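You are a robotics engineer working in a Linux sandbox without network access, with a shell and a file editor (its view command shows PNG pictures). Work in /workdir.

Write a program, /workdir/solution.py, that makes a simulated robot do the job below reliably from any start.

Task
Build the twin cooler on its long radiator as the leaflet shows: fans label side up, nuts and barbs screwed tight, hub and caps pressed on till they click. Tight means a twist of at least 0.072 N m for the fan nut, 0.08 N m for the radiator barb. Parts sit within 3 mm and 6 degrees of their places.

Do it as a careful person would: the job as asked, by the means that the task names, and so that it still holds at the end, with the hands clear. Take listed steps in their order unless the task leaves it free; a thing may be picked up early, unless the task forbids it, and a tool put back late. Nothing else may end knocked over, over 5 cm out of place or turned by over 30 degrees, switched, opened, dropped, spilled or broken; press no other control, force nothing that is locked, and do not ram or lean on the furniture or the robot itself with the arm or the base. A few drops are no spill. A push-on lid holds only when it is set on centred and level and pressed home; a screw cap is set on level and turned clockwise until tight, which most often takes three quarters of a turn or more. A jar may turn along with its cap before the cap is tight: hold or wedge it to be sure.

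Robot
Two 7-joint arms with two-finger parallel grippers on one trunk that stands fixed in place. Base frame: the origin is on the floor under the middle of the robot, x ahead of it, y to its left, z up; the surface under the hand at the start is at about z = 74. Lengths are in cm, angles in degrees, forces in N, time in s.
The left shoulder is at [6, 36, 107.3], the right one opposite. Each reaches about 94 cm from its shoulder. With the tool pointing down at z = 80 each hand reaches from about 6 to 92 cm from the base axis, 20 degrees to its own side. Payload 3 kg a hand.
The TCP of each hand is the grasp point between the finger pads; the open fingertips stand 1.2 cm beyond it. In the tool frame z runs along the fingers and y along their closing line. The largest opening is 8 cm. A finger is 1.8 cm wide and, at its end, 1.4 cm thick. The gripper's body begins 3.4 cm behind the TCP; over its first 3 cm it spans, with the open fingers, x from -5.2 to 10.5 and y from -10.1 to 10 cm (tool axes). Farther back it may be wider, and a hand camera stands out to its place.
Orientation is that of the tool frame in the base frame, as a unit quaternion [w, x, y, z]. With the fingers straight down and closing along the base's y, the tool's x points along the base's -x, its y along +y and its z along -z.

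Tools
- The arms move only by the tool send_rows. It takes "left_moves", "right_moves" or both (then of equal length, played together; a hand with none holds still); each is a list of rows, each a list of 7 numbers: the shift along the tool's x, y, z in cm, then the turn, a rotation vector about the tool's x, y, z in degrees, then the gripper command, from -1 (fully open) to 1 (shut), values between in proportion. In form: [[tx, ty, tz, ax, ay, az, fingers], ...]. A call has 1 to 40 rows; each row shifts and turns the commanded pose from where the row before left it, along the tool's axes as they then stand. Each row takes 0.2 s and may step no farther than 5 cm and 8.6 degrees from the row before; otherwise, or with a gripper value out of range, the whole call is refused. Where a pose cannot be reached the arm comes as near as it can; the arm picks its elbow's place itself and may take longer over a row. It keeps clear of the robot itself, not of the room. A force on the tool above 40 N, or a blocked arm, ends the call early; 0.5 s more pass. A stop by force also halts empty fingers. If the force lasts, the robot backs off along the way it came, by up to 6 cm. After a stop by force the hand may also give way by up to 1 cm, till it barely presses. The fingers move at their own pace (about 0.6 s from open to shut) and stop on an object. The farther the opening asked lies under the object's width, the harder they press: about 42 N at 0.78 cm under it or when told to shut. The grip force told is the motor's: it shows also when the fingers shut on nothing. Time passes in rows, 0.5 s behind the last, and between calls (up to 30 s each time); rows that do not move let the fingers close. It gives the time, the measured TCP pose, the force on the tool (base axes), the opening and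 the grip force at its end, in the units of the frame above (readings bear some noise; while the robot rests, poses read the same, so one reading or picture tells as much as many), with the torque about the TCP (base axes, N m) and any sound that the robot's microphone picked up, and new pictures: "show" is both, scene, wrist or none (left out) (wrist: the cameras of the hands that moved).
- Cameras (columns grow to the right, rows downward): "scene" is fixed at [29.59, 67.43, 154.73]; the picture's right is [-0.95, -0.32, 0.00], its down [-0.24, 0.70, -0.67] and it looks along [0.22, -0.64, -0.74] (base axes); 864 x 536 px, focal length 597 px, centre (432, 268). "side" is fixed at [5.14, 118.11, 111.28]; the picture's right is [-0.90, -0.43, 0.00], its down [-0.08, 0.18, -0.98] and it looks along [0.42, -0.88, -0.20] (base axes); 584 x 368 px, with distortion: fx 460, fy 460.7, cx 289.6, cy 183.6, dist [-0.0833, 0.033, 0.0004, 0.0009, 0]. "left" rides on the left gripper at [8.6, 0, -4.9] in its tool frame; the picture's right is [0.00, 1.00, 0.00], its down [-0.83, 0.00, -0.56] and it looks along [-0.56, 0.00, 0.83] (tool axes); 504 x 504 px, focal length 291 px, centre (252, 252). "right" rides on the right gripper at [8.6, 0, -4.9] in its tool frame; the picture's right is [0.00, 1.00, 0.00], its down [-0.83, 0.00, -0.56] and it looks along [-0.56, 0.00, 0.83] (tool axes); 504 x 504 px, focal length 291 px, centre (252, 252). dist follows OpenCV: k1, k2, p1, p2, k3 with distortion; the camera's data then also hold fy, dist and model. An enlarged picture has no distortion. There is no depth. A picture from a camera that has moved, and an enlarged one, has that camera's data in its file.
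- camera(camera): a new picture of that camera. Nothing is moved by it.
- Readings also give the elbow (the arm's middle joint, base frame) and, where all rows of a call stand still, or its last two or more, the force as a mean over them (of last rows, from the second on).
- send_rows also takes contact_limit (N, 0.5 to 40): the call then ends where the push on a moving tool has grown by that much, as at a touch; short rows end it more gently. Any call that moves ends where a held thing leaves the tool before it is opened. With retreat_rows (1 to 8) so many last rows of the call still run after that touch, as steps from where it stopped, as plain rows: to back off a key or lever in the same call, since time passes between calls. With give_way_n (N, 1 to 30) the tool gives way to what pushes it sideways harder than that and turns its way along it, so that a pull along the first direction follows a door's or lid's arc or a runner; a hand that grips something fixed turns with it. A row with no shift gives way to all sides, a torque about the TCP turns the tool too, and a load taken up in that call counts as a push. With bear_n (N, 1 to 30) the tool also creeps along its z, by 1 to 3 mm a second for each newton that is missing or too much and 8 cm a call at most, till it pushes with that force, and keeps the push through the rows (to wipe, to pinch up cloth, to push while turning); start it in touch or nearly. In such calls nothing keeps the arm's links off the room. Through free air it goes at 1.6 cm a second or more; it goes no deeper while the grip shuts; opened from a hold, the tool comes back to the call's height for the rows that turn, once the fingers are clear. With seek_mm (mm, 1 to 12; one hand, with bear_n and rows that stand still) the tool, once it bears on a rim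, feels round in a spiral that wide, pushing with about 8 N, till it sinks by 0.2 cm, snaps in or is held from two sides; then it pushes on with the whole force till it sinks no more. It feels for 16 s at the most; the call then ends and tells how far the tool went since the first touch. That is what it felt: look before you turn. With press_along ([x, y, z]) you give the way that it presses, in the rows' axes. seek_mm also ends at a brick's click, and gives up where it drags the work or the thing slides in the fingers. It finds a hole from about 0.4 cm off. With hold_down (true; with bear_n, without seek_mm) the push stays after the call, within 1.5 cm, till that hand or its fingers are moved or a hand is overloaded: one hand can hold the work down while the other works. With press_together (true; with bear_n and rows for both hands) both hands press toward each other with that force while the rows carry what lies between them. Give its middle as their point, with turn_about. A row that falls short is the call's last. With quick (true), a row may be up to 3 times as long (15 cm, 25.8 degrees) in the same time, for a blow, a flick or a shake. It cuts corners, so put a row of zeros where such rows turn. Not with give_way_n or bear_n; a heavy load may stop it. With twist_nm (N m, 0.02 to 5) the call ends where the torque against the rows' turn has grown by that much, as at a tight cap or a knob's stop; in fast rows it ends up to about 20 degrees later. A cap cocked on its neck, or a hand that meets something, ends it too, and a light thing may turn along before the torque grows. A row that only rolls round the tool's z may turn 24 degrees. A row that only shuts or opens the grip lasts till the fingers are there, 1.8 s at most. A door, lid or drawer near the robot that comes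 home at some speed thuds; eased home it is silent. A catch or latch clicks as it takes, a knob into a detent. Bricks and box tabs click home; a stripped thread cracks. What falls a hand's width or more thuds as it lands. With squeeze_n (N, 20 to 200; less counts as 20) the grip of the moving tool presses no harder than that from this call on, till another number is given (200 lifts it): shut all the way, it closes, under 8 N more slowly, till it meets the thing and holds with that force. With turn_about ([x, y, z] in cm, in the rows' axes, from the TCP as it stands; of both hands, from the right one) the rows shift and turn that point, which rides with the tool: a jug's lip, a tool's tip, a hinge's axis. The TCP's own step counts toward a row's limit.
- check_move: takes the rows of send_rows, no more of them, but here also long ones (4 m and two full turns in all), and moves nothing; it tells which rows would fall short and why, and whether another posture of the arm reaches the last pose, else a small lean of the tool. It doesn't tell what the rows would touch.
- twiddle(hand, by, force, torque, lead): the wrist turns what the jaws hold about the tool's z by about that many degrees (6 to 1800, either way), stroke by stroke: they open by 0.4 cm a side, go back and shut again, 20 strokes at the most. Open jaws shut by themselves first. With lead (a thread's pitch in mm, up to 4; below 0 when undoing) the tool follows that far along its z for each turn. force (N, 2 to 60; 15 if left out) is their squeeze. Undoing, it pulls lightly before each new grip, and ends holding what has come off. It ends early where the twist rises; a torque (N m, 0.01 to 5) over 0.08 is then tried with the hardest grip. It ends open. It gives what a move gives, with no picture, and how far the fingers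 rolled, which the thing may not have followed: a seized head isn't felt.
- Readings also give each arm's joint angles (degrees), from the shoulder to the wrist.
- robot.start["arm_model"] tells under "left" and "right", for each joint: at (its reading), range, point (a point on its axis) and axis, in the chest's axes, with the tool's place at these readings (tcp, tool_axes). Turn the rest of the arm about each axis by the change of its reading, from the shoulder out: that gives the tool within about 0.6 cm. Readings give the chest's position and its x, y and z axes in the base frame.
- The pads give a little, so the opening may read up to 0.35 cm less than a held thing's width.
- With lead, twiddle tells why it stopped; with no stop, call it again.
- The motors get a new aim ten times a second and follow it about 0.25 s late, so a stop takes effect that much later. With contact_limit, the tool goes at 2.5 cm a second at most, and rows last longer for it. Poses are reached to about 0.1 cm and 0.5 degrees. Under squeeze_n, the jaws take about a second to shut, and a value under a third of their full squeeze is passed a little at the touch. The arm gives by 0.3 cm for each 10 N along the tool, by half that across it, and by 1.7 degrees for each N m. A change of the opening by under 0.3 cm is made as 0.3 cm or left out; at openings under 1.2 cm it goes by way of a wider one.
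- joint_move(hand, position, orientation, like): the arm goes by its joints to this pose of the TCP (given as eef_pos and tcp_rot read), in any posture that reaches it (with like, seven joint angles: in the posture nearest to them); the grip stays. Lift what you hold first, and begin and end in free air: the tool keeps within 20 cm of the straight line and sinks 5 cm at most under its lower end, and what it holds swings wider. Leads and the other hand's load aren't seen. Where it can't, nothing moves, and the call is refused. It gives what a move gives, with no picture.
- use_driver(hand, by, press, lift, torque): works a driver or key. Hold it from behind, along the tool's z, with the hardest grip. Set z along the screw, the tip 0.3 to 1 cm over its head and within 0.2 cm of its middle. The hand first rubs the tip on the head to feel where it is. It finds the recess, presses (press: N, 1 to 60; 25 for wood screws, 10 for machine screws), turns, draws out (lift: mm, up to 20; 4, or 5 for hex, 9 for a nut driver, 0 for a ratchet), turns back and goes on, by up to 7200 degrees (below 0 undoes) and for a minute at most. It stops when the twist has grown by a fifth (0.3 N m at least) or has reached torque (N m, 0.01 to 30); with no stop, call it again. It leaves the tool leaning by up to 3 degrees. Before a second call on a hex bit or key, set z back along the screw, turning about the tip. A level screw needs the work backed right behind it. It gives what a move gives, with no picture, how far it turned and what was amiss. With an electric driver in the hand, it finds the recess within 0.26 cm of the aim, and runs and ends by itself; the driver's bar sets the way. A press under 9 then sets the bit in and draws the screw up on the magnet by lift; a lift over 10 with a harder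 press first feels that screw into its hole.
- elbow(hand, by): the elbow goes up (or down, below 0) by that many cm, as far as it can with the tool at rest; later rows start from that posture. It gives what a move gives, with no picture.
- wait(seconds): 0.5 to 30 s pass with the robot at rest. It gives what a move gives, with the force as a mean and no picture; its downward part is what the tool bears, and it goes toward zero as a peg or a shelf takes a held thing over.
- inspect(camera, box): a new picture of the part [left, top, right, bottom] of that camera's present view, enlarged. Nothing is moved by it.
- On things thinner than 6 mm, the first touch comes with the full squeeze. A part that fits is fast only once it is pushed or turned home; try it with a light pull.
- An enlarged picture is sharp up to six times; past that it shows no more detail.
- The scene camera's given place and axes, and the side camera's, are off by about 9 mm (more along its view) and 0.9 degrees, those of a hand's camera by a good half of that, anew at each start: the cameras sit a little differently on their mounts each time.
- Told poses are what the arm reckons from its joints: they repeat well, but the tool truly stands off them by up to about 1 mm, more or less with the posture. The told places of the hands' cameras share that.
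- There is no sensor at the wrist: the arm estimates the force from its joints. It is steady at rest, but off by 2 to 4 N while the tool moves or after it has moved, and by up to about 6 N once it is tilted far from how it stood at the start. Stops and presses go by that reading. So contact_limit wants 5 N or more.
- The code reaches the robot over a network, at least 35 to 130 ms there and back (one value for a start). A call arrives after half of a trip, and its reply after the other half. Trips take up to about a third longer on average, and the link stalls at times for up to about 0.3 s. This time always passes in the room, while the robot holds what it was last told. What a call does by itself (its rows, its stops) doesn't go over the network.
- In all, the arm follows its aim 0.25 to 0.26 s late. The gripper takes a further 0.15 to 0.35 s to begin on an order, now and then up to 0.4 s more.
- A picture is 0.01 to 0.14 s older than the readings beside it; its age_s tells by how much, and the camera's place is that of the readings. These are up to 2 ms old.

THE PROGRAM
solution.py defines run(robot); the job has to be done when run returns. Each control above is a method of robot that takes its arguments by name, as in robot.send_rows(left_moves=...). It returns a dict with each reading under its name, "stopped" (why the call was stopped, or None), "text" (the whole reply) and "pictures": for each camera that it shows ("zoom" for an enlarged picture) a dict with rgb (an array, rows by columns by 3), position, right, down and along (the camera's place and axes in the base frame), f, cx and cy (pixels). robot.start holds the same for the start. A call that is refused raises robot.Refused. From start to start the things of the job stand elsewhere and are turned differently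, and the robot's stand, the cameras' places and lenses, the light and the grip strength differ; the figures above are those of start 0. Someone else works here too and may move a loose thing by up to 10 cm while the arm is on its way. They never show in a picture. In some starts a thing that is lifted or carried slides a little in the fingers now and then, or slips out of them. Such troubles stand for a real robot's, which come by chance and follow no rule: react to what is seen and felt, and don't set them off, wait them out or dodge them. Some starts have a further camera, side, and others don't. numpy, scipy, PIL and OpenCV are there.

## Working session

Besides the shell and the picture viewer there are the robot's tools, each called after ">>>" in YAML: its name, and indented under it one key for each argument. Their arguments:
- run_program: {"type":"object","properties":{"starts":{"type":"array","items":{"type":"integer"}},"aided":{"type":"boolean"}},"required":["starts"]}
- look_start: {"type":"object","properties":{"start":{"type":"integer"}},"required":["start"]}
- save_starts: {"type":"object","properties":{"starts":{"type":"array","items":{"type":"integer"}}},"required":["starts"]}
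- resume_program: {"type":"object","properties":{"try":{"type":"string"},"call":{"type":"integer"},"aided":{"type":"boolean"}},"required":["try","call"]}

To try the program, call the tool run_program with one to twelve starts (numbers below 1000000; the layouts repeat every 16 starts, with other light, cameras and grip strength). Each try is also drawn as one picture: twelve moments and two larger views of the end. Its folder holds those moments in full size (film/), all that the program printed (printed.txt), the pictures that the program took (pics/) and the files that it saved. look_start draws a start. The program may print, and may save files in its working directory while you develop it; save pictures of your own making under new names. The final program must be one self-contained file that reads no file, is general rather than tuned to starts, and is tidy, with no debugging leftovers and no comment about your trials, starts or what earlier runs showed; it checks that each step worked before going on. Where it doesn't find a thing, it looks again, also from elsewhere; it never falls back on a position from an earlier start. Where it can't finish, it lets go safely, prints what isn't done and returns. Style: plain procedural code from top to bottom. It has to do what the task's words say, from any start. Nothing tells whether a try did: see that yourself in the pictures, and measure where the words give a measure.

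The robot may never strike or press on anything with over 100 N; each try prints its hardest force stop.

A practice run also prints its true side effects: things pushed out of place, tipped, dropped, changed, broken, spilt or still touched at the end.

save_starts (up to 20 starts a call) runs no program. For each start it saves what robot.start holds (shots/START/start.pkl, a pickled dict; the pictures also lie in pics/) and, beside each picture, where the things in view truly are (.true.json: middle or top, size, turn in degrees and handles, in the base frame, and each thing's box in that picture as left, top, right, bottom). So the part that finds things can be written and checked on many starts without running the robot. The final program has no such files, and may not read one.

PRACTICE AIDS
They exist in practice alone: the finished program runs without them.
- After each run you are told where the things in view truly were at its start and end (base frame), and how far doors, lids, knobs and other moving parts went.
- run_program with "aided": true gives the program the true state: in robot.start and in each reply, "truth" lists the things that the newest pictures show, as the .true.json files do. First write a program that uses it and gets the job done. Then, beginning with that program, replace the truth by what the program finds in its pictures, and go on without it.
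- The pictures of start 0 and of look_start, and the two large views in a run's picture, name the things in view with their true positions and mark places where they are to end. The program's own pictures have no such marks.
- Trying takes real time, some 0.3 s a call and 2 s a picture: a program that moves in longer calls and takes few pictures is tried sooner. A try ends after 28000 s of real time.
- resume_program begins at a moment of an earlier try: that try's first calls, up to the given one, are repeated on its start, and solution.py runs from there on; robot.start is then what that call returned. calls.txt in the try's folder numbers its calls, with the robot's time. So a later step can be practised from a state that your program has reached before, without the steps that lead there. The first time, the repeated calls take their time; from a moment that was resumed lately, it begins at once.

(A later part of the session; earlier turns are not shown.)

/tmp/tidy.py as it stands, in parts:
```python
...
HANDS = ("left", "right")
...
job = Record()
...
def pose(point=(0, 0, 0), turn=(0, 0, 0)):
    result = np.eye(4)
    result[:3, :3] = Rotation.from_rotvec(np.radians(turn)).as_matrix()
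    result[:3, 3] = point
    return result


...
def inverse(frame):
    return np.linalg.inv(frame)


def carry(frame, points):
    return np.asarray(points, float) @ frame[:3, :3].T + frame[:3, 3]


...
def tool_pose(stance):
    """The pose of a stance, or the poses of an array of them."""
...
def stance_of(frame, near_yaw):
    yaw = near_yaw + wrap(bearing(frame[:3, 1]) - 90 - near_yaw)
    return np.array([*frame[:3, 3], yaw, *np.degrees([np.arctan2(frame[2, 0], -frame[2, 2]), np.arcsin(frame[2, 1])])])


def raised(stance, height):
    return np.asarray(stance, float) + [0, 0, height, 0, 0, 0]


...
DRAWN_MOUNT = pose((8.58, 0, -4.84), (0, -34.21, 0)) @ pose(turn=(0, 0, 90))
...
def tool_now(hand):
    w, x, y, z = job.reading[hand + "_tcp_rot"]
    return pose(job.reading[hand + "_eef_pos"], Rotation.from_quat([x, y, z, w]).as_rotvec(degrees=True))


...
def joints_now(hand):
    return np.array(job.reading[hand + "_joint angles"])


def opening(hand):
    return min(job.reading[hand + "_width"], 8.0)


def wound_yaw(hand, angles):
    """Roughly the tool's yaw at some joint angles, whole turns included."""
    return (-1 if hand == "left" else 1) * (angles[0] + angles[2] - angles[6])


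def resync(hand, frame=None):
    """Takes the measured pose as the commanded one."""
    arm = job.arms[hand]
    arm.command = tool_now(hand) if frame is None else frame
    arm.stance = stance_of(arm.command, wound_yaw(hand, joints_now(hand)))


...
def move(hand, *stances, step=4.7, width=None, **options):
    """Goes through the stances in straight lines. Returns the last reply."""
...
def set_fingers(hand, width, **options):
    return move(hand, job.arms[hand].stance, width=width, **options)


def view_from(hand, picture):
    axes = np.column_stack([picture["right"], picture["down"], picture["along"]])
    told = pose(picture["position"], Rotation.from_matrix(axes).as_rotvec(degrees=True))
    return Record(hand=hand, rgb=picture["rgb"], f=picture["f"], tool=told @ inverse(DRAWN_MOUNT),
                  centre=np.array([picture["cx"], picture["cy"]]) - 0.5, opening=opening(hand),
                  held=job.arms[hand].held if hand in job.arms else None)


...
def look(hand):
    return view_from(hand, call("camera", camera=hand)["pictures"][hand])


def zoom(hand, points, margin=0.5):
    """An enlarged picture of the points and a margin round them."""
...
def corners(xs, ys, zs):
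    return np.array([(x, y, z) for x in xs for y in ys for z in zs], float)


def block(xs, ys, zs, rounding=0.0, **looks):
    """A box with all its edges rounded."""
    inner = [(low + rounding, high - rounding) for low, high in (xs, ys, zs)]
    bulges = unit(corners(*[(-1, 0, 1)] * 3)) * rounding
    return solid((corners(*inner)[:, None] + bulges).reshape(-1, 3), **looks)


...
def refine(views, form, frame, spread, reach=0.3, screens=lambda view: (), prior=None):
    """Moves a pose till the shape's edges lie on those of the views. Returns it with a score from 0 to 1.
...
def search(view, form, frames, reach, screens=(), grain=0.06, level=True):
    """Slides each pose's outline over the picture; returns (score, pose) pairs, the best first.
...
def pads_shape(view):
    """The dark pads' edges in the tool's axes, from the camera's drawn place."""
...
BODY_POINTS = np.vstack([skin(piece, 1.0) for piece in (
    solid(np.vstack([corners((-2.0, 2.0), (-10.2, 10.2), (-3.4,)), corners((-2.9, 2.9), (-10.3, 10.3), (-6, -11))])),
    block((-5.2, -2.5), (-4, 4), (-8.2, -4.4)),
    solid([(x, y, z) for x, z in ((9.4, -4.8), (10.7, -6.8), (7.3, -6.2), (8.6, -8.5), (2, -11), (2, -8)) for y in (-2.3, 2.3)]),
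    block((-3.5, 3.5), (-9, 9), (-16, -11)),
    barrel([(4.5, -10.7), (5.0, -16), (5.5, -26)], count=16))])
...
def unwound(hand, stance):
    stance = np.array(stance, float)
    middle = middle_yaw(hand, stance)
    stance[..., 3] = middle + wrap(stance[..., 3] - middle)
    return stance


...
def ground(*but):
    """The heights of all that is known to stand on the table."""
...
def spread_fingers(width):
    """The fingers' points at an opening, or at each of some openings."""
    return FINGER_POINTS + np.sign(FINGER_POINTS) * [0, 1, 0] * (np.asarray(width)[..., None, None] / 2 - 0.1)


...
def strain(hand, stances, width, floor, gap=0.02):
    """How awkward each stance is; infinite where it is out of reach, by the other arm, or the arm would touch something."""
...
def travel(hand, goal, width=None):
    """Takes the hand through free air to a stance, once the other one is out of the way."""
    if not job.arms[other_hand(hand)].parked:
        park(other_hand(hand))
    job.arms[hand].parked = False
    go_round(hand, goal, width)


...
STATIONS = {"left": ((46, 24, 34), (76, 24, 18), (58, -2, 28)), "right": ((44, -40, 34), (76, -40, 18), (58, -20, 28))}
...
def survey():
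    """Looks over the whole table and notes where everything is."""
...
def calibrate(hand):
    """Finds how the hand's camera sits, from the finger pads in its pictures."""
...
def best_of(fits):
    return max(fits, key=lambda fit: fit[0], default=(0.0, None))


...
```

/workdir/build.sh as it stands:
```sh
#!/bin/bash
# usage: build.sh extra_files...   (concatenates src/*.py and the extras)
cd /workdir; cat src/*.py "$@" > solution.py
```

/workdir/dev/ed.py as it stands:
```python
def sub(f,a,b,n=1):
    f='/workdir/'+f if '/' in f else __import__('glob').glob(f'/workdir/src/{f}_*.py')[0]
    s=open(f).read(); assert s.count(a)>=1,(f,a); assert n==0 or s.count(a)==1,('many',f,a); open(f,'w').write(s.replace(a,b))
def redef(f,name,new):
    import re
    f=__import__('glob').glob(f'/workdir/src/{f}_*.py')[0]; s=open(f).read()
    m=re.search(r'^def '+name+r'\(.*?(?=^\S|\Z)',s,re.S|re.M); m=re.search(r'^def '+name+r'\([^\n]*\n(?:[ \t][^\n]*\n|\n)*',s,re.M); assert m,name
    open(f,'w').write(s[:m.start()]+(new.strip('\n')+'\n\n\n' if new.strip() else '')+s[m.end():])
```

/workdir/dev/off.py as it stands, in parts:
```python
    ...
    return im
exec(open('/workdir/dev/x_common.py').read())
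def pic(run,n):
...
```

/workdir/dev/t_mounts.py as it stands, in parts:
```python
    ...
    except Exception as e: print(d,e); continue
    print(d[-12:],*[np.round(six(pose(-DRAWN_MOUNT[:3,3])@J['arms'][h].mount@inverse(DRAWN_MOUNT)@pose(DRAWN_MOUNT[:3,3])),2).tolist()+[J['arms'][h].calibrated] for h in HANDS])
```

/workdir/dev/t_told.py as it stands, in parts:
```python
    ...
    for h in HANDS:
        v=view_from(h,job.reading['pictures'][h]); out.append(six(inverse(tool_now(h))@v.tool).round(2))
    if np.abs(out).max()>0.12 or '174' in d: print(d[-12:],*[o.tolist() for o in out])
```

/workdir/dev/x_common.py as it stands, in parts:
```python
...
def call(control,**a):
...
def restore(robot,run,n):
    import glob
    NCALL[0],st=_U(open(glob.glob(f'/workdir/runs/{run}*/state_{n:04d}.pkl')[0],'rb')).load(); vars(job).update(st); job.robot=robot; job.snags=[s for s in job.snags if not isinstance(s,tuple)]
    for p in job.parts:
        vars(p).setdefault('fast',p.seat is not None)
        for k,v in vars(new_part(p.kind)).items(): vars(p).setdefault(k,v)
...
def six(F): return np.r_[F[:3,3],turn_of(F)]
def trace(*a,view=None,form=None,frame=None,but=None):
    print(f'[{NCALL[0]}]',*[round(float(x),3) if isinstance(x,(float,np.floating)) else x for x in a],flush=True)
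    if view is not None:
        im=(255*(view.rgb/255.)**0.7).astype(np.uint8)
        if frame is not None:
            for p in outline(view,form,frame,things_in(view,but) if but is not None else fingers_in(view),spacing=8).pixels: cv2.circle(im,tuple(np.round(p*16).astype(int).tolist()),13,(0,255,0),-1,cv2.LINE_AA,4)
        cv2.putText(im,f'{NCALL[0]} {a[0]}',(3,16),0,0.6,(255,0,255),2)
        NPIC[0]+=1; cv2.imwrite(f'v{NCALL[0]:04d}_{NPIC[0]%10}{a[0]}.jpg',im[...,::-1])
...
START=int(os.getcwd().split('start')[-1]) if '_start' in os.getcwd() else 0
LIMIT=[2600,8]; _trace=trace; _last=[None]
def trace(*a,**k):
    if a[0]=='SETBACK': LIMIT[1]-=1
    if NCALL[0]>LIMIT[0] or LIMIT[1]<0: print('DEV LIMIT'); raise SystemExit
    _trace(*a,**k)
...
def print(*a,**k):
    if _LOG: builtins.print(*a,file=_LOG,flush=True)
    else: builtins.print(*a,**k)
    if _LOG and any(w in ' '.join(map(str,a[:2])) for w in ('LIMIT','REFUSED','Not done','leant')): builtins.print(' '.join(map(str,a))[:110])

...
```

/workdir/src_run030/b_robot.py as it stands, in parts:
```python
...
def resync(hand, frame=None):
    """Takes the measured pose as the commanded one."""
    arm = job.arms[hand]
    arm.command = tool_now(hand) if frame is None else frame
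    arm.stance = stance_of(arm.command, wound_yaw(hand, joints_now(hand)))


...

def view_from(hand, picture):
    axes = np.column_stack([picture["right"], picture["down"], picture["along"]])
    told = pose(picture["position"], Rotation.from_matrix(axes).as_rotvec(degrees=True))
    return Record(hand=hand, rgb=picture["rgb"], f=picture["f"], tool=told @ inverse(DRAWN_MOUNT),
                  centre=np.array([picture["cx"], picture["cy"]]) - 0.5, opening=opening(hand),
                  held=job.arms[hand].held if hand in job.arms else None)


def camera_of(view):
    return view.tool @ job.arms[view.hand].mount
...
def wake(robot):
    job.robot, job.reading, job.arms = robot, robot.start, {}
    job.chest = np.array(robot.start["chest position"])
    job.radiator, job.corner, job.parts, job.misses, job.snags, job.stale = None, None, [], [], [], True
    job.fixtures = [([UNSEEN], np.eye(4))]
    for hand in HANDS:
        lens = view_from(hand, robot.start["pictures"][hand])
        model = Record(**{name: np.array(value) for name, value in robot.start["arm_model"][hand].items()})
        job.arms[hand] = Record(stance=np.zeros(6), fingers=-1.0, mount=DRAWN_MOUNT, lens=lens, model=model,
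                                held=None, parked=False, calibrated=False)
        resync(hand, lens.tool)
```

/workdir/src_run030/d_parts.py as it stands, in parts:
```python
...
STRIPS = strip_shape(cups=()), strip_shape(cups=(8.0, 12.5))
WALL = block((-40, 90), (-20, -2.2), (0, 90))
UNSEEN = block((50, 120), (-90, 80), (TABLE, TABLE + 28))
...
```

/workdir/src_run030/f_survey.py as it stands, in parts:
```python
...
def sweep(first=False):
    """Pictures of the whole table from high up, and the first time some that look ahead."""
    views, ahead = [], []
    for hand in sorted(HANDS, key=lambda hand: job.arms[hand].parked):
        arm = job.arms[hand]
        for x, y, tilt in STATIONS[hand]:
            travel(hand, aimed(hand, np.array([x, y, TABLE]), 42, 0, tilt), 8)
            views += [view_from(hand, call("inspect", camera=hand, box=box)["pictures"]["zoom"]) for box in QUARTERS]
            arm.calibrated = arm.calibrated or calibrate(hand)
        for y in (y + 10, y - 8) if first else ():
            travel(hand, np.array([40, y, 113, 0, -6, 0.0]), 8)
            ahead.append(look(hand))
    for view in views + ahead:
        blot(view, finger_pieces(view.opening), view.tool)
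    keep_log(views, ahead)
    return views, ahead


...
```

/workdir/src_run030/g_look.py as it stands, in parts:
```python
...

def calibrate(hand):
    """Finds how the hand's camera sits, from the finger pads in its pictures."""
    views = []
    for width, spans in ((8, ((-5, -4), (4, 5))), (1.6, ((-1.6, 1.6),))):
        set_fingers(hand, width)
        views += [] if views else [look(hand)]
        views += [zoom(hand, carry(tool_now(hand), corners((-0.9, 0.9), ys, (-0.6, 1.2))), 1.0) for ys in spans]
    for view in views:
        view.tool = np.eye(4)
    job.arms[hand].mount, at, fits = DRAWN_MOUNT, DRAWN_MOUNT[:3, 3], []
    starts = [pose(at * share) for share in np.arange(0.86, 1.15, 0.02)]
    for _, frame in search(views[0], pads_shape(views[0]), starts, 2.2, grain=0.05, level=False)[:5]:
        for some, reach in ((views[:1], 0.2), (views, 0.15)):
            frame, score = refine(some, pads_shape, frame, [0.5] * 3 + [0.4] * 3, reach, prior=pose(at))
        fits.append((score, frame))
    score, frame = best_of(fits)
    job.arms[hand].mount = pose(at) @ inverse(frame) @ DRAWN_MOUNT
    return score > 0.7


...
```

```bash
cd /workdir; cat dev/ed.py; python3 - <<'E'
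exec(open('/workdir/dev/ed.py').read())
redef('b','resync','''def resync(hand):
    """Takes the measured pose as the commanded one."""
    arm = job.arms[hand]
    arm.command = tool_now(hand)
    arm.stance = stance_of(arm.command, wound_yaw(hand, joints_now(hand)))
''')
redef('b','view_from','''def view_from(hand, picture):
    """A picture with the tool's pose, which is taken from the camera's told place as that bears less noise."""
    arm, axes = job.arms[hand], np.column_stack([picture["right"], picture["down"], picture["along"]])
    told = pose(picture["position"], Rotation.from_matrix(axes).as_rotvec(degrees=True)) @ inverse(DRAWN_MOUNT)
    offset = inverse(told) @ tool_now(hand)
    arm.offsets[tuple(job.reading[hand + "_eef_pos"])] = offset[:3, 3]
    return Record(hand=hand, rgb=picture["rgb"], f=picture["f"], tool=told @ pose(np.mean(list(arm.offsets.values()), 0)),
                  centre=np.array([picture["cx"], picture["cy"]]) - 0.5, opening=opening(hand), held=arm.held)
''')
sub('b','''        lens = view_from(hand, robot.start["pictures"][hand])
''','')
sub('b','''mount=DRAWN_MOUNT, lens=lens, model=model,
                                held=None, parked=False, calibrated=False)
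        resync(hand, lens.tool)''','''mount=DRAWN_MOUNT, mount_score=0.0, offsets={},
                                model=model, held=None, parked=False)
        job.arms[hand].lens = view_from(hand, robot.start["pictures"][hand])
        resync(hand)''')
redef('g','calibrate','''def calibrate(hand):
    """Finds how the hand's camera sits, from the finger pads in its pictures, and keeps the best result so far."""
    arm, views = job.arms[hand], []
    for width, spans in ((8, ((-5, -4), (4, 5))), (1.6, ((-1.6, 1.6),))):
        set_fingers(hand, width)
        views += [] if views else [look(hand)]
        views += [zoom(hand, carry(tool_now(hand), corners((-0.9, 0.9), ys, (-0.6, 1.2))), 1.2) for ys in spans]
    for view in views:
        view.tool = np.eye(4)
    fits, arm.mount, at = [(arm.mount_score, arm.mount)], DRAWN_MOUNT, DRAWN_MOUNT[:3, 3]
    starts = [pose(at * share) for share in np.arange(0.66, 1.35, 0.02)]
    for _, frame in search(views[0], pads_shape(views[0]), starts, 2.2, grain=0.05, level=False)[:8]:
        for some, reach in ((views[:1], 0.2), (views, 0.15)):
            frame, score = refine(some, pads_shape, frame, [0.7] * 3 + [0.4] * 3, reach, prior=pose(at))
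        fits.append((score, pose(at) @ inverse(frame) @ DRAWN_MOUNT))
    arm.mount_score, arm.mount = best_of(fits)
    trace("mount", hand, arm.mount_score, six(inverse(DRAWN_MOUNT) @ arm.mount), np.mean(list(arm.offsets.values()), 0))
''')
sub('f','''            arm.calibrated = arm.calibrated or calibrate(hand)
''','''            if job.arms[hand].mount_score < 0.8:
                calibrate(hand)
''')
sub('f','''        arm = job.arms[hand]
        for x, y, tilt in STATIONS''','''        for x, y, tilt in STATIONS''')
E
grep -n "resync(\|calibrated" src/*.py
python3 - <<'E'
p='/workdir/dev/x_common.py'; s=open(p).read()
s=s.replace("    for p in job.parts:\n        vars(p).setdefault('fast'","    for a in job.arms.values(): vars(a).setdefault('offsets',{i:np.zeros(3) for i in range(50)}); vars(a).setdefault('mount_score',0.9)\n    for p in job.parts:\n        vars(p).setdefault('fast'")
open(p,'w').write(s)
E
cat > dev/p_wall.py <<'E'
def build():
    survey(); hand='right'; C=job.corner
    r=call('camera',camera=hand); print('keys',[k for k in r if k!='pictures'][:8])
    for h in HANDS: print('offsets',h,len(job.arms[h].offsets),np.mean(list(job.arms[h].offsets.values()),0),np.std(list(job.arms[h].offsets.values()),0))
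    for x,z in ((62,88),):
        floor=ground(); best=None
        for tilt in (60,50,40,30):
          for yaw in (90,-90,270):
            st=np.array([x,C[1,3]+5,z,yaw,tilt,0.]); T=tool_pose(st)
            if T[1,2]<-0.3 and np.isfinite(strain(hand,[unwound(hand,st)],1.5,floor)[0]) and best is None: best=st
        print('stance',best)
        travel(hand,best,1.5)
        for k in range(2):
            r=move(hand,job.arms[hand].stance+[0,-7,0,0,0,0],contact_limit=7,step=0.2)
            T=look(hand).tool
            print('DEV LIMIT wall: fingers',round(C[1,3]-carry(T,spread_fingers(opening(hand)))[:,1].min(),2),'body',round(C[1,3]-carry(T,BODY_POINTS)[:,1].min(),2),r[hand+'_ft_force'],(r['stopped'] or '')[:30])
            move(hand,job.arms[hand].stance+[0,2,0,0,0,0])
E
./build.sh dev/x_common.py dev/p_wall.py
```

```text
def sub(f,a,b,n=1):
    f='/workdir/'+f if '/' in f else __import__('glob').glob(f'/workdir/src/{f}_*.py')[0]
    s=open(f).read(); assert s.count(a)>=1,(f,a); assert n==0 or s.count(a)==1,('many',f,a); open(f,'w').write(s.replace(a,b))
def redef(f,name,new):
    import re
    f=__import__('glob').glob(f'/workdir/src/{f}_*.py')[0]; s=open(f).read()
    m=re.search(r'^def '+name+r'\(.*?(?=^\S|\Z)',s,re.S|re.M); m=re.search(r'^def '+name+r'\([^\n]*\n(?:[ \t][^\n]*\n|\n)*',s,re.M); assert m,name
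    open(f,'w').write(s[:m.start()]+(new.strip('\n')+'\n\n\n' if new.strip() else '')+s[m.end():])
src/b_robot.py:35:def resync(hand):
src/b_robot.py:84:        resync(hand)
src/b_robot.py:155:        resync(hand)
src/i_fit.py:85:            resync(hand)
src/i_fit.py:145:        resync(hand)
```

>>> run_program:
  starts: [161,174,167]

```text
start 161: the program ran to its end; ended at 89 s after 75 calls; force stops 0; side effects: none; picture: runs/031_start161/film.png
truly, at the start (base frame, cm): long radiator middle [65.4, -13.6, 77.7], turned -91.0 degrees; fan shroud middle [45.1, -7.0, 74.5], turned 93.0 degrees; radiator fan middle [66.2, 12.1, 75.2], turned -90.0 degrees; finger guard middle [50.0, 9.3, 74.7], turned -91.0 degrees; fan shroud middle [50.7, -21.5, 74.5], turned -83.0 degrees; radiator fan middle [64.9, -38.7, 75.2], turned -94.0 degrees; finger guard middle [49.8, -36.8, 74.7], turned -95.0 degrees; radiator barb middle [63.2, -58.0, 75.0], turned -82.0 degrees; radiator barb middle [54.0, -58.2, 75.0], turned -35.0 degrees; fan hub middle [88.1, 19.2, 74.8], turned 16.0 degrees; fan nut middle [65.0, 29.5, 74.8], turned -113.0 degrees; fan nut middle [41.3, 18.9, 74.8], turned -179.0 degrees; fan nut middle [47.7, 28.4, 74.8], turned -170.0 degrees; fan nut middle [75.3, 14.2, 74.8], turned 104.0 degrees; stud cap middle [39.9, -30.6, 74.6], turned 180.0 degrees; stud cap middle [54.8, -53.2, 74.6], turned 169.0 degrees
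truly, at the end (base frame, cm): long radiator middle [65.4, -13.6, 77.7], turned -91.0 degrees; fan shroud middle [45.1, -7.0, 74.5], turned 93.0 degrees; radiator fan middle [66.2, 12.1, 75.2], turned -90.0 degrees; finger guard middle [50.0, 9.3, 74.7], turned -91.0 degrees; fan shroud middle [50.7, -21.5, 74.5], turned -83.0 degrees; radiator fan middle [64.9, -38.7, 75.2], turned -94.0 degrees; finger guard middle [49.8, -36.8, 74.7], turned -95.0 degrees; radiator barb middle [63.2, -58.0, 75.0], turned -82.0 degrees; radiator barb middle [54.0, -58.2, 75.0], turned -35.0 degrees; fan hub middle [88.1, 19.2, 74.8], turned 16.0 degrees; fan nut middle [65.0, 29.5, 74.8], turned -113.0 degrees; fan nut middle [41.3, 18.9, 74.8], turned -179.0 degrees; fan nut middle [47.7, 28.4, 74.8], turned -170.0 degrees; fan nut middle [75.3, 14.2, 74.8], turned 104.0 degrees; stud cap middle [39.9, -30.6, 74.6], turned 180.0 degrees; stud cap middle [54.8, -53.2, 74.6], turned 169.0 degrees
DEV LIMIT wall: fingers 1.09 body 0.19 [-1.0, 0.0, 2.1] stopped in row 27 (right hand)
DEV LIMIT wall: fingers 1.1 body 0.19 [-1.3, -1.7, 0.8] stopped in row 13 (right hand)
Not done: 2 of 2 of the barbs not fitted.
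Not done: 1 of 1 of the hubs not fitted.
Not done: 2 of 2 of the shrouds not fitted.
Not done: 2 of 2 of the fans not fitted.
Not done: 2 of 2 of the guards not fitted.
Not done: 4 of 4 of the nuts not fitted.
Not done: 4 of 4 of the caps not fitted.

start 174: the program ran to its end; ended at 82 s after 66 calls; force stops 0; side effects: none; picture: runs/031_start174/film.png
truly, at the start (base frame, cm): long radiator middle [63.2, -12.0, 77.7], turned -100.0 degrees; fan shroud middle [45.0, -4.1, 74.5], turned -96.0 degrees; radiator fan middle [64.3, 13.3, 75.2], turned -89.0 degrees; finger guard middle [46.2, 10.7, 74.7], turned -88.0 degrees; fan shroud middle [42.0, -20.0, 74.5], turned -88.0 degrees; radiator fan middle [60.2, -39.3, 75.2], turned -98.0 degrees; finger guard middle [43.8, -37.2, 74.7], turned -83.0 degrees; radiator barb middle [60.6, -56.7, 75.0], turned 165.0 degrees; radiator barb middle [41.8, -56.1, 75.0], turned -18.0 degrees; fan hub middle [80.6, 18.8, 74.8], turned -173.0 degrees; fan nut middle [53.5, 24.5, 75.2], turned 44.0 degrees; fan nut middle [73.4, 24.9, 74.8], turned -18.0 degrees; fan nut middle [73.6, 15.3, 74.8], turned -107.0 degrees; fan nut middle [36.9, 10.7, 74.8], turned 68.0 degrees; stud cap middle [73.9, -47.6, 74.6], turned 137.0 degrees; stud cap middle [51.5, -53.4, 74.6], turned 0.0 degrees
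truly, at the end (base frame, cm): long radiator middle [63.2, -12.0, 77.7], turned -100.0 degrees; fan shroud middle [45.0, -4.1, 74.5], turned -96.0 degrees; radiator fan middle [64.3, 13.3, 75.2], turned -89.0 degrees; finger guard middle [46.2, 10.7, 74.7], turned -88.0 degrees; fan shroud middle [42.0, -20.0, 74.5], turned -88.0 degrees; radiator fan middle [60.2, -39.3, 75.2], turned -98.0 degrees; finger guard middle [43.8, -37.2, 74.7], turned -83.0 degrees; radiator barb middle [60.6, -56.7, 75.0], turned 165.0 degrees; radiator barb middle [41.8, -56.1, 75.0], turned -18.0 degrees; fan hub middle [80.6, 18.8, 74.8], turned -173.0 degrees; fan nut middle [53.5, 24.5, 75.2], turned 44.0 degrees; fan nut middle [73.4, 24.9, 74.8], turned -18.0 degrees; fan nut middle [73.6, 15.3, 74.8], turned -107.0 degrees; fan nut middle [36.9, 10.7, 74.8], turned 68.0 degrees; stud cap middle [73.9, -47.6, 74.6], turned 137.0 degrees; stud cap middle [51.5, -53.4, 74.6], turned 0.0 degrees
DEV LIMIT wall: fingers 1.09 body 0.19 [-1.2, 2.4, 0.3] stopped in row 27 (right hand)
DEV LIMIT wall: fingers 1.09 body 0.2 [-1.1, 2.4, 0.3] stopped in row 13 (right hand)
Not done: 2 of 2 of the barbs not fitted.
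Not done: 1 of 1 of the hubs not fitted.
Not done: 2 of 2 of the shrouds not fitted.
Not done: 2 of 2 of the fans not fitted.
Not done: 2 of 2 of the guards not fitted.
Not done: 4 of 4 of the nuts not fitted.
Not done: 4 of 4 of the caps not fitted.

start 167: the program ran to its end; ended at 86 s after 68 calls; force stops 0; side effects: none; picture: runs/031_start167/film.png
truly, at the start (base frame, cm): long radiator middle [65.6, -20.6, 77.7], turned -90.0 degrees; fan shroud middle [48.3, -11.3, 74.5], turned -92.0 degrees; radiator fan middle [69.7, 3.3, 75.2], turned 171.0 degrees; finger guard middle [47.2, 4.0, 74.7], turned -6.0 degrees; fan shroud middle [47.6, -25.5, 74.5], turned -90.0 degrees; radiator fan middle [88.7, -56.0, 75.2], turned 109.0 degrees; finger guard middle [50.4, -45.1, 74.7], turned -113.0 degrees; radiator barb middle [48.7, -63.7, 75.0], turned -127.0 degrees; radiator barb middle [43.6, -58.9, 75.0], turned 159.0 degrees; fan hub middle [89.2, 15.7, 74.8], turned -172.0 degrees; fan nut middle [57.6, 18.8, 75.2], turned 82.0 degrees; fan nut middle [77.1, 24.2, 74.8], turned 152.0 degrees; fan nut middle [77.4, 13.0, 74.8], turned -121.0 degrees; fan nut middle [50.8, 23.4, 74.8], turned -134.0 degrees; stud cap middle [53.9, -60.1, 74.6], turned -15.0 degrees; stud cap middle [77.2, -31.1, 74.6], turned -159.0 degrees
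truly, at the end (base frame, cm): long radiator middle [65.6, -20.6, 77.7], turned -90.0 degrees; fan shroud middle [48.3, -11.3, 74.5], turned -92.0 degrees; radiator fan middle [69.7, 3.3, 75.2], turned 171.0 degrees; finger guard middle [47.2, 4.0, 74.7], turned -6.0 degrees; fan shroud middle [47.6, -25.5, 74.5], turned -90.0 degrees; radiator fan middle [88.7, -56.0, 75.2], turned 109.0 degrees; finger guard middle [50.4, -45.1, 74.7], turned -113.0 degrees; radiator barb middle [48.7, -63.7, 75.0], turned -127.0 degrees; radiator barb middle [43.6, -58.9, 75.0], turned 159.0 degrees; fan hub middle [89.2, 15.7, 74.8], turned -172.0 degrees; fan nut middle [57.6, 18.8, 75.2], turned 82.0 degrees; fan nut middle [77.1, 24.2, 74.8], turned 152.0 degrees; fan nut middle [77.4, 13.0, 74.8], turned -121.0 degrees; fan nut middle [50.8, 23.4, 74.8], turned -134.0 degrees; stud cap middle [53.9, -60.1, 74.6], turned -15.0 degrees; stud cap middle [77.2, -31.1, 74.6], turned -159.0 degrees
DEV LIMIT wall: fingers 1.11 body 0.21 [-0.1, 3.2, 0.6] stopped in row 27 (right hand)
DEV LIMIT wall: fingers 1.12 body 0.21 [1.8, 3.7, 0.3] stopped in row 13 (right hand)
Not done: 2 of 2 of the barbs not fitted.
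Not done: 1 of 1 of the hubs not fitted.
Not done: 2 of 2 of the shrouds not fitted.
Not done: 2 of 2 of the fans not fitted.
Not done: 2 of 2 of the guards not fitted.
Not done: 4 of 4 of the nuts not fitted.
Not done: 4 of 4 of the caps not fitted.
```

```bash
cd /workdir; grep -hE "mount|offsets|keys" runs/031*/log.txt | cut -c1-200; cat dev/plan.py; cat dev/leaf0.py | head -20; ls dev/room*.pkl | tr '\n' ' '
```

```text
[14] mount left 0.926 [-0.372  0.583 -0.449  0.124  0.104 -0.733] [0.047 0.014 0.012]
[41] mount right 0.789 [-0.056  0.166  1.622  0.397 -0.474 -0.621] [-0.043 -0.009  0.02 ]
[53] mount right 0.88 [-0.054  0.131  1.638  0.12  -0.455 -0.55 ] [-0.062 -0.011  0.022]
keys ['stopped', 'text', 'taken']
offsets left 7 [ 0.044 -0.018 -0.01 ] [0.058 0.067 0.042]
offsets right 10 [-0.058 -0.012  0.022] [0.026 0.011 0.025]
[14] mount left 0.845 [-0.47   0.162 -0.24   0.181  0.481  0.022] [0.002 0.044 0.005]
[41] mount right 0.829 [ 0.053 -0.176 -0.49   0.347 -0.097  0.497] [-0.006 -0.037  0.037]
keys ['stopped', 'text', 'taken']
offsets left 8 [0.    0.051 0.019] [0.028 0.011 0.056]
offsets right 8 [-0.015 -0.034  0.033] [0.023 0.015 0.015]
[12] mount left 0.915 [ 0.014  0.622 -1.227 -0.119 -0.368 -0.265] [ 0.235  0.042 -0.373]
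[39] mount right 0.85 [ 0.185  0.118  0.2   -0.225 -0.196 -0.565] [-0.022 -0.045  0.027]
keys ['stopped', 'text', 'taken']
offsets left 8 [ 0.246  0.01  -0.365] [0.042 0.057 0.019]
offsets right 7 [-0.018 -0.049  0.024] [0.019 0.015 0.011]
exec(open('/workdir/dev/rm.py').read())
ims=[]
for s in [int(a) for a in sys.argv[1:]]:
    room(s); print('start',s,end=''); t0=time.time()
    for p in job.parts: p.frame=set_level(p.kind,p.frame)[0]
    for kind,skill in STEPS:
        out=[]
        for seat in kind.seats:
            fitters=hands_for(kind,seat,ground(*[p for p in job.parts if p.kind is kind and p.seat is None])); loose=[p for p in job.parts if p.kind is kind and p.seat is None]
            if not loose: continue
            ch=[best_grip(kind,p.frame,ground(p),fitters) for p in loose]
            i=np.argmin([(c.cost if c else 99)+length((p.frame-job.radiator@seat)[:3,3])/25 for p,c in zip(loose,ch)]); c=ch[i]
            out.append(''.join(h[0][0]+"+ -"[1-h[1]].strip() for h in fitters)+':'+(f'{c.hand[0]}{c.use[0]}{c.steps}/{c.cost-4*c.steps:.1f}' if c else 'NONE'+str(loose[i].frame[:2,3].round())))
            if c and c.use=='pry': print('\n    PRY',kind.name,loose[i].frame[:2,3],c.stance,round(c.span,2),round(c.width,2))
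            if not c:
                p=loose[i]; m=middle_of(kind,p.frame); ims.append(planmap(ground(),[m],(m[0]-15,m[0]+15,m[1]-15,m[1]+15),2)[:296,:296])
            loose[i].seat=seat
        print(' ',kind.name,*out,end=';')
    print(round(time.time()-t0))
if ims: sheet(ims,n=4)
exec(open('/workdir/dev/off.py').read())
def calib(L):
    for h in HANDS:
        V=[Record(**vars(v)) for t,v in L if t in('fingers','fingerz') and v.hand==h]; V=[V[0],V[1],V[2],V[4]]
        for v in V: v.tool=np.eye(4)
        job.arms[h].mount,at,fits=DRAWN_MOUNT,DRAWN_MOUNT[:3,3],[]
        starts=[pose(at*share) for share in np.arange(0.86,1.15,0.02)]
        for _,frame in search(V[0],pads_shape(V[0]),starts,2.2,grain=0.05,level=False)[:3]:
            for some,reach in ((V[:1],0.2),(V,0.15)): frame,score=refine(some,pads_shape,frame,[0.5]*3+[0.4]*3,reach,prior=pose(at))
            fits.append((score,frame))
        score,frame=best_of(fits); job.arms[h].mount=pose(at)@inverse(frame)@DRAWN_MOUNT
def loadc(s):
    L=load(f'/workdir/runs/007_start{s}'); f=f'/workdir/dev/mount{s}.pkl'
    for t,v in L: v.held=None
    if not os.path.exists(f): calib(L); pickle.dump({h:job.arms[h].mount for h in HANDS},open(f,'wb'))
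    for h,m in pickle.load(open(f,'rb')).items(): job.arms[h].mount=m
    return L
dev/room0.pkl dev/room1.pkl dev/room11.pkl dev/room12.pkl dev/room13.pkl dev/room14.pkl dev/room15.pkl dev/room152.pkl dev/room2.pkl dev/room3.pkl dev/room4.pkl dev/room5.pkl dev/room6.pkl dev/room7.pkl dev/room8.pkl dev/room9.pkl 
```

```bash
cd /workdir; python3 - <<'E'
exec(open('/workdir/dev/ed.py').read())
sub('d','WALL = block((-40, 90), (-20, -2.2), (0, 90))','WALL = block((-40, 90), (-20, -1.1), (0, 90))')
E
ls runs/030_start160/state* runs/030_start162/state* | tr '\n' ' '
cat > dev/p_fan.py <<'E'
RUN={160:('030_start160',491),162:('030_start162',None)}[START]
def wake(robot):
    import glob
    n=RUN[1] or max(int(f[-8:-4]) for f in glob.glob('/workdir/runs/030_start162/state_*') if int(f[-8:-4])<559)
    restore(robot,RUN[0],n); job.reading=robot.start
    for h in HANDS: resync(h)
def fans():
    t=call('camera',camera='scene').get('truth') or []
    t=t if isinstance(t,list) else t.get('things',t)
    return [(x['name'][-8:],x['centre'],x['yaw']) for x in t if x['name'].endswith(('radiator fan','long radiator'))]
def build():
    hand='left' if START==160 else 'right'; arm=job.arms[hand]; arm.fingers=1.0
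    print('DEV LIMIT a',tool_now(hand)[:3,3]); print('DEV LIMIT',*fans(),sep='\n')
    for k in range(3):
        r=move(hand,raised(arm.stance,-2),contact_limit=9); print('DEV LIMIT push',tool_now(hand)[:3,3],r[hand+'_ft_force'],r[hand+'_wrist_torque'],bool(r['stopped']))
        if k==0 and MODE: break
    set_fingers(hand,5); call('wait',seconds=1)
    for f in fans(): print('DEV LIMIT',f)
    raise SystemExit
MODE=0
E
./build.sh dev/x_common.py dev/p_fan.py; (OMP_NUM_THREADS=1 python3 dev/plan.py 0 1 2 3 4 5 6 7 8 9 11 12 13 14 15 152 > /tmp/plan.txt 2>&1 &)
```

```text
runs/030_start160/state_0000.pkl runs/030_start160/state_0152.pkl runs/030_start160/state_0277.pkl runs/030_start160/state_0347.pkl runs/030_start160/state_0393.pkl runs/030_start160/state_0441.pkl runs/030_start160/state_0491.pkl runs/030_start160/state_0559.pkl runs/030_start160/state_0684.pkl runs/030_start160/state_0771.pkl runs/030_start160/state_0858.pkl runs/030_start160/state_0954.pkl runs/030_start160/state_1078.pkl runs/030_start160/state_1164.pkl runs/030_start160/state_1251.pkl runs/030_start160/state_1347.pkl runs/030_start160/state_1471.pkl runs/030_start160/state_1557.pkl runs/030_start162/state_0000.pkl runs/030_start162/state_0141.pkl runs/030_start162/state_0266.pkl runs/030_start162/state_0333.pkl runs/030_start162/state_0382.pkl runs/030_start162/state_0453.pkl runs/030_start162/state_0502.pkl 
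```

>>> resume_program:
  try: "runs/030_start160"
  call: 529
  aided: true

```text
start 160: the program ran to its end; ended at 867 s after 7 calls; force stops 0; side effects: radiator fan is still touched; picture: runs/032_start160/film.png
truly, at the start (base frame, cm): long radiator middle [65.5, -8.8, 77.7], turned 85.0 degrees; fan shroud middle [44.3, 0.3, 74.5], turned -93.0 degrees; radiator fan middle [60.9, 17.5, 75.2], turned -116.0 degrees; finger guard middle [42.8, 14.5, 74.7], turned -90.0 degrees; fan shroud middle [44.7, -13.7, 74.5], turned -91.0 degrees; radiator fan middle [60.3, -33.3, 75.2], turned -90.0 degrees; finger guard middle [45.0, -31.8, 74.7], turned -85.0 degrees; radiator barb middle [76.8, -45.9, 75.0], turned -64.0 degrees; radiator barb middle [40.3, -49.4, 75.0], turned 165.0 degrees; fan hub middle [76.2, 35.1, 74.8], turned 88.0 degrees; fan nut middle [37.5, 24.7, 74.8], turned -51.0 degrees; fan nut middle [36.0, 34.3, 74.8], turned -175.0 degrees; fan nut middle [53.4, 33.7, 74.8], turned 62.0 degrees; fan nut middle [35.0, 2.4, 74.8], turned 173.0 degrees; stud cap middle [41.6, -41.0, 74.6], turned 123.0 degrees; stud cap middle [47.0, -50.3, 74.6], turned -30.0 degrees
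truly, at the end (base frame, cm): long radiator middle [65.7, -8.8, 77.7], turned 85.0 degrees; fan shroud middle [65.1, -15.3, 77.5], turned -95.0 degrees; radiator fan middle [66.2, -3.4, 81.2], turned -95.0 degrees; finger guard middle [42.8, 14.5, 74.7], turned -90.0 degrees; fan shroud middle [66.2, -3.4, 77.5], turned -95.0 degrees; radiator fan middle [65.1, -15.3, 79.2], turned -95.0 degrees; finger guard middle [45.0, -31.8, 74.7], turned -85.0 degrees; radiator barb middle [69.5, 4.7, 78.7], turned -59.0 degrees; radiator barb middle [64.3, 5.2, 78.7], turned -120.0 degrees; fan hub middle [64.4, -22.8, 78.0], turned 85.0 degrees; fan nut middle [37.5, 24.7, 74.8], turned -51.0 degrees; fan nut middle [36.0, 34.3, 74.8], turned -175.0 degrees; fan nut middle [53.4, 33.7, 74.8], turned 62.0 degrees; fan nut middle [35.0, 2.4, 74.8], turned 173.0 degrees; stud cap middle [41.6, -41.0, 74.6], turned 123.0 degrees; stud cap middle [47.0, -50.3, 74.6], turned -30.0 degrees
DEV LIMIT a [66.1  -3.34 82.75]
DEV LIMIT ('radiator', [65.6, -8.7, 77.7], 85.0) ('ator fan', [66.2, -3.3, 81.4], -95.0) ('ator fan', [65.1, -
DEV LIMIT push [66.11 -3.4  82.67] [0.9, 1.2, -0.2] [-0.05, 0.07, 0.02] True
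DEV LIMIT push [66.11 -3.41 82.54] [2.2, -0.5, 1.9] [0.13, 0.32, -0.21] True
DEV LIMIT push [66.11 -3.41 82.53] [1.8, 0.0, 2.5] [0.0, 0.29, -0.24] True
DEV LIMIT ('radiator', [65.7, -8.8, 77.7], 85.0)
DEV LIMIT ('ator fan', [66.2, -3.4, 81.2], -95.0)
DEV LIMIT ('ator fan', [65.1, -15.3, 79.2], -95.0)
```

```bash
cd /workdir; cat /tmp/plan.txt | cut -c1-330; for f in runs/024_start132 runs/024_start140 runs/030_start167; do grep "set on fan" $f/log.txt | cut -c1-40; echo; done; ls runs/032_start160 runs/032_start160/film
```

```text
start 0  barb lr:rs2/0.2 lr:rt2/1.0;  hub r:lt1/3.2;  shroud l-l+r+r-:rf0/0.6 l+l-r+r-:lf0/0.5;  fan rl:rf0/0.7 lr:lf0/0.5;  guard rl:rf0/2.4 lr:rs1/1.2;  nut r:lf1/1.8 rl:ls1/1.9 rl:lt2/0.3 lr:lt2/0.3;
    PRY cap [ 65.784 -53.033] [ 64.809 -53.314  75.567 -94.339 -13.541   0.   ] 1.73 3.47
  cap r:rt1/2.9 lr:rs2/2.2 rl:rs2/2.4 lr:rp2/7.4;6
start 1  barb r:rs2/1.3 r:rs2/4.6;  hub lr:lt1/2.0;  shroud l+r+r-l-:lf0/0.3 r+r-l+:rf0/1.0;  fan lr:lf0/0.1 r:rf0/0.4;  guard lr:rf0/0.2 r:rs1/1.0;  nut lr:lf0/0.0 lr:lf0/0.4 r:rf0/3.8 r:rf0/4.8;  cap rl:rs2/0.2 r:rs2/1.3 rl:rs2/1.8 r:rs2/2.7;6
start 2
    PRY barb [ 55.46  -49.108] [ 54.625 -48.959  75.931  86.585  45.336   0.   ] 3.07 5.03
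  barb rl:rt1/1.9 rl:rp2/6.7;  hub rl:lt1/2.9;  shroud r+l-l+r-:rf0/1.8 l-r+l+r-:rs1/1.8;  fan rl:lf0/1.0 lr:rf0/0.3;  guard rl:lf0/4.0 lr:ls1/1.7;  nut rl:lf0/0.2 rl:lf0/0.5 rl:lt2/0.4 rl:lt2/1.2;  cap lr:rs2/0.7 lr:rs2/2.8 lr:rs2/2.5 lr:rs2/2.1;5
start 3  barb rl:rs2/0.6 rl:rs2/3.9;  hub rl:ls2/1.7;  shroud r+l-l+r-:lf0/1.3 l-l+r+r-:lf0/1.6;  fan rl:lf0/0.8 lr:rf0/0.8;  guard rl:ls1/1.4 lr:rs1/1.6;  nut rl:lf0/0.8 rl:lt2/0.6 lr:lt2/0.4 rl:lt2/0.3;  cap lr:rs2/1.4 lr:rs2/3.5 lr:rs2/3.5 lr:rs2/3.7;12
start 4  barb r:rs2/0.7 r:rt1/2.0;  hub lr:lt1/0.5;  shroud l+l-r+r-:lf0/0.3 r+r-l+:rf0/0.9;  fan lr:lf0/0.3 rl:rf0/0.0;  guard lr:lf0/1.1 rl:rf0/0.9;  nut rl:lf0/0.0 lr:lf0/0.0 rl:lf0/1.0 r:lf1/1.5;  cap lr:rs2/0.6 rl:rs2/2.4 lr:rs2/1.8 rl:rs2/3.6;4
start 5
    PRY barb [ 82.414 -44.58 ] [ 80.905 -44.753  75.515  86.368 -17.102   0.   ] 3.05 4.16
  barb r:rt1/1.8 r:rp2/4.4;  hub lr:lt1/4.2;  shroud l-r+l+r-:rf0/1.0 r+r-l+:lf0/4.1;  fan lr:rf0/0.5 rl:rf0/0.7;  guard lr:rf0/3.5 rl:rs1/1.6;  nut lr:rf0/0.0 lr:lf0/2.6 rl:ls1/1.5 r:lt2/1.1;  cap rl:rt1/1.5 rl:rs2/0.4 rl:rs2/2.5 rl:rs2/3.9;6
start 6  barb rl:rs2/0.8 rl:rs2/0.5;  hub rl:rs2/1.7;  shroud r+l-l+r-:rf0/1.1 l-l+r+r-:rs1/1.2;  fan rl:lf0/1.0 lr:lf0/5.3;  guard rl:ls1/1.8 lr:rs1/2.1;  nut rl:ls1/0.9 rl:lt2/0.3 rl:lt2/1.0 rl:lt2/1.2;
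    PRY cap [ 36.242 -48.037] [ 36.884 -47.646  75.614 100.641  38.134  -2.606] 1.54 2.44
  cap lr:rt1/1.7 lr:rs2/1.3 lr:rs2/1.8 lr:rp2/7.3;6
start 7  barb r:rs2/2.9 r:rs2/4.7;  hub lr:ls2/4.6;  shroud r+r-l+:lf0/0.4 r+r-:rf0/1.1;  fan rl:rf0/0.0 r:rs1/4.3;  guard rl:rf0/0.6 r:rs1/0.9;  nut lr:lf0/0.0 rl:lf0/0.7 r:rf0/2.8 r:lt2/1.4;  cap rl:rt1/1.9 r:rs2/1.2 r:rs2/0.2 r:rs2/1.7;5
start 8  barb r:rs2/2.5 r:rs2/3.6;  hub lr:lt1/1.0;  shroud l-r+l+r-:lf0/1.2 r+r-:rs1/1.7;  fan lr:rf0/0.0 rl:rf0/0.8;  guard lr:rf0/1.6 rl:rs1/1.3;  nut lr:lf0/0.0 lr:lf0/0.9 r:rf0/3.6 r:lt1/2.9;
    PRY cap [ 42.491 -62.192] [ 45.201 -61.932  75.566 -73.629  -0.687   0.   ] 1.62 7.21
  cap rl:rs2/1.3 rl:rs2/1.2 rl:rs2/5.1 rl:rp2/7.3;8
start 9  barb l:lt1/3.6 lr:rs2/3.7;  hub r:ls2/0.9;  shroud r-r+l-l+:lf0/0.3 l-l+r-:rf0/0.3;  fan rl:lf0/0.1 lr:rs1/2.0;  guard rl:rf0/2.3 lr:rs1/1.0;  nut r:rf0/0.1 rl:lf0/0.7 l:lf0/1.1 lr:lt2/0.3;  cap r:rs2/0.3 rl:rs2/1.2 r:rs2/2.1;5
start 11  barb rl:rt1/1.0 r:rs2/0.9;  hub rl:ls2/0.2;  shroud l+l-r+r-:rf0/0.6 l+r+r-l-:lf0/0.4;  fan lr:lf0/0.4 lr:rf0/0.3;  guard lr:rf0/1.2 lr:rf0/2.9;  nut rl:lt2/0.5 lr:lt2/0.8 rl:lt2/1.7 r:ls2/2.0;
    PRY cap [ 60.485 -49.444] [ 61.447 -49.628  75.526  86.585  45.336   0.   ] 1.7 3.66
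  cap lr:rf0/0.0 lr:rs2/1.9 lr:rt1/1.1 lr:rp2/7.5;5
start 12  barb r:rt1/2.4 r:rs2/2.8;  hub lr:lt1/1.6;  shroud r+r-l+:lf0/0.8 r+r-:rs1/1.2;  fan rl:rf0/0.0 r:rf0/0.6;  guard rl:rf0/0.7 r:rs1/1.1;  nut lr:rf0/3.4 lr:ls1/1.2 r:rt2/1.0 r:lt2/1.1;  cap rl:rt1/1.3 r:rt1/2.8 r:rt1/4.1 r:rs2/0.6;5
start 13  barb rl:rs2/0.2 r:rs2/2.2;  hub rl:lt1/1.2;  shroud l-l+r+r-:rf0/0.4 l+r+r-l-:lf0/0.5;  fan lr:lf0/0.2 lr:rf0/0.6;  guard lr:rf0/3.3 lr:rs1/1.2;  nut rl:lf0/0.8 lr:lt2/0.6 rl:lt2/0.4 r:lt2/1.4;
    PRY cap [ 90.521 -26.039] [  90.038  -25.668   75.65  -120.2     51.222    0.   ] 1.76 2.7
  cap lr:rt1/2.2 lr:rs2/0.2 lr:rs2/1.0 lr:rp2/11.1;17
start 14  barb r:rt1/1.7 r:rt2/1.3;  hub rl:ls2/0.6;  shroud l+l-r+r-:lf0/0.4 r+r-l+:lf0/2.6;  fan rl:lf0/0.2 rl:rf0/0.7;  guard rl:rf0/0.7 rl:rs1/1.2;  nut rl:lf0/0.0 rl:lf0/1.0 rl:lt2/0.3 r:lt2/1.3;  cap lr:rf0/0.0 rl:rt1/2.8 lr:rs2/0.4 r:rs2/2.0;5
start 15  barb rl:rt1/1.4 rl:rt1/2.0;  hub rl:lt1/0.8;  shroud r+l-l+r-:lf0/1.7 l-r+l+r-:rf0/2.8;  fan rl:rf0/0.6 lr:lf0/1.1;  guard rl:rs1/1.6 lr:ls1/1.8;  nut rl:lf0/0.5 rl:lf0/0.6 rl:lt2/1.1 rl:lt2/0.8;  cap lr:rt1/0.5 lr:rt1/1.8 lr:rs2/2.8 lr:rs2/4.0;7
start 152  barb r:rs2/2.5 r:rs2/3.6;  hub lr:lt1/1.0;  shroud l-r+l+r-:lf0/1.1 r+r-:rs1/1.7;  fan lr:rf0/0.0 rl:rf0/0.8;  guard lr:rf0/1.6 rl:rs1/1.2;  nut lr:lf0/0.0 lr:lf0/0.9 r:lt1/2.9 r:lt2/1.0;
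    PRY cap [ 42.626 -62.278] [ 45.351 -62.003  75.566 -73.629  -0.687   0.   ] 1.64 7.23
  cap rl:rs2/1.3 rl:rs2/1.2 rl:rs2/5.0 rl:rp2/7.4;8
[511] set on fan 3.035 False [0.0, 1.0, 
[562] set on fan -0.027 False [1.0, 0.4,

[616] set on fan -0.19 False [-2.3, 1.2,
[662] set on fan 1.892 False [-0.9, 1.2,

[624] set on fan -0.09 False [-1.4, 0.3,
[705] set on fan 2.073 False [-0.6, -1.6

runs/032_start160:
calls.txt
film
film.png
log.txt
pics
printed.txt
solution.py

runs/032_start160/film:
00_0s.png
01_23s.png
02_85s.png
03_113s.png
04_164s.png
05_206s.png
06_303s.png
07_376s.png
08_535s.png
09_663s.png
10_860s.png
11_867s.png
```

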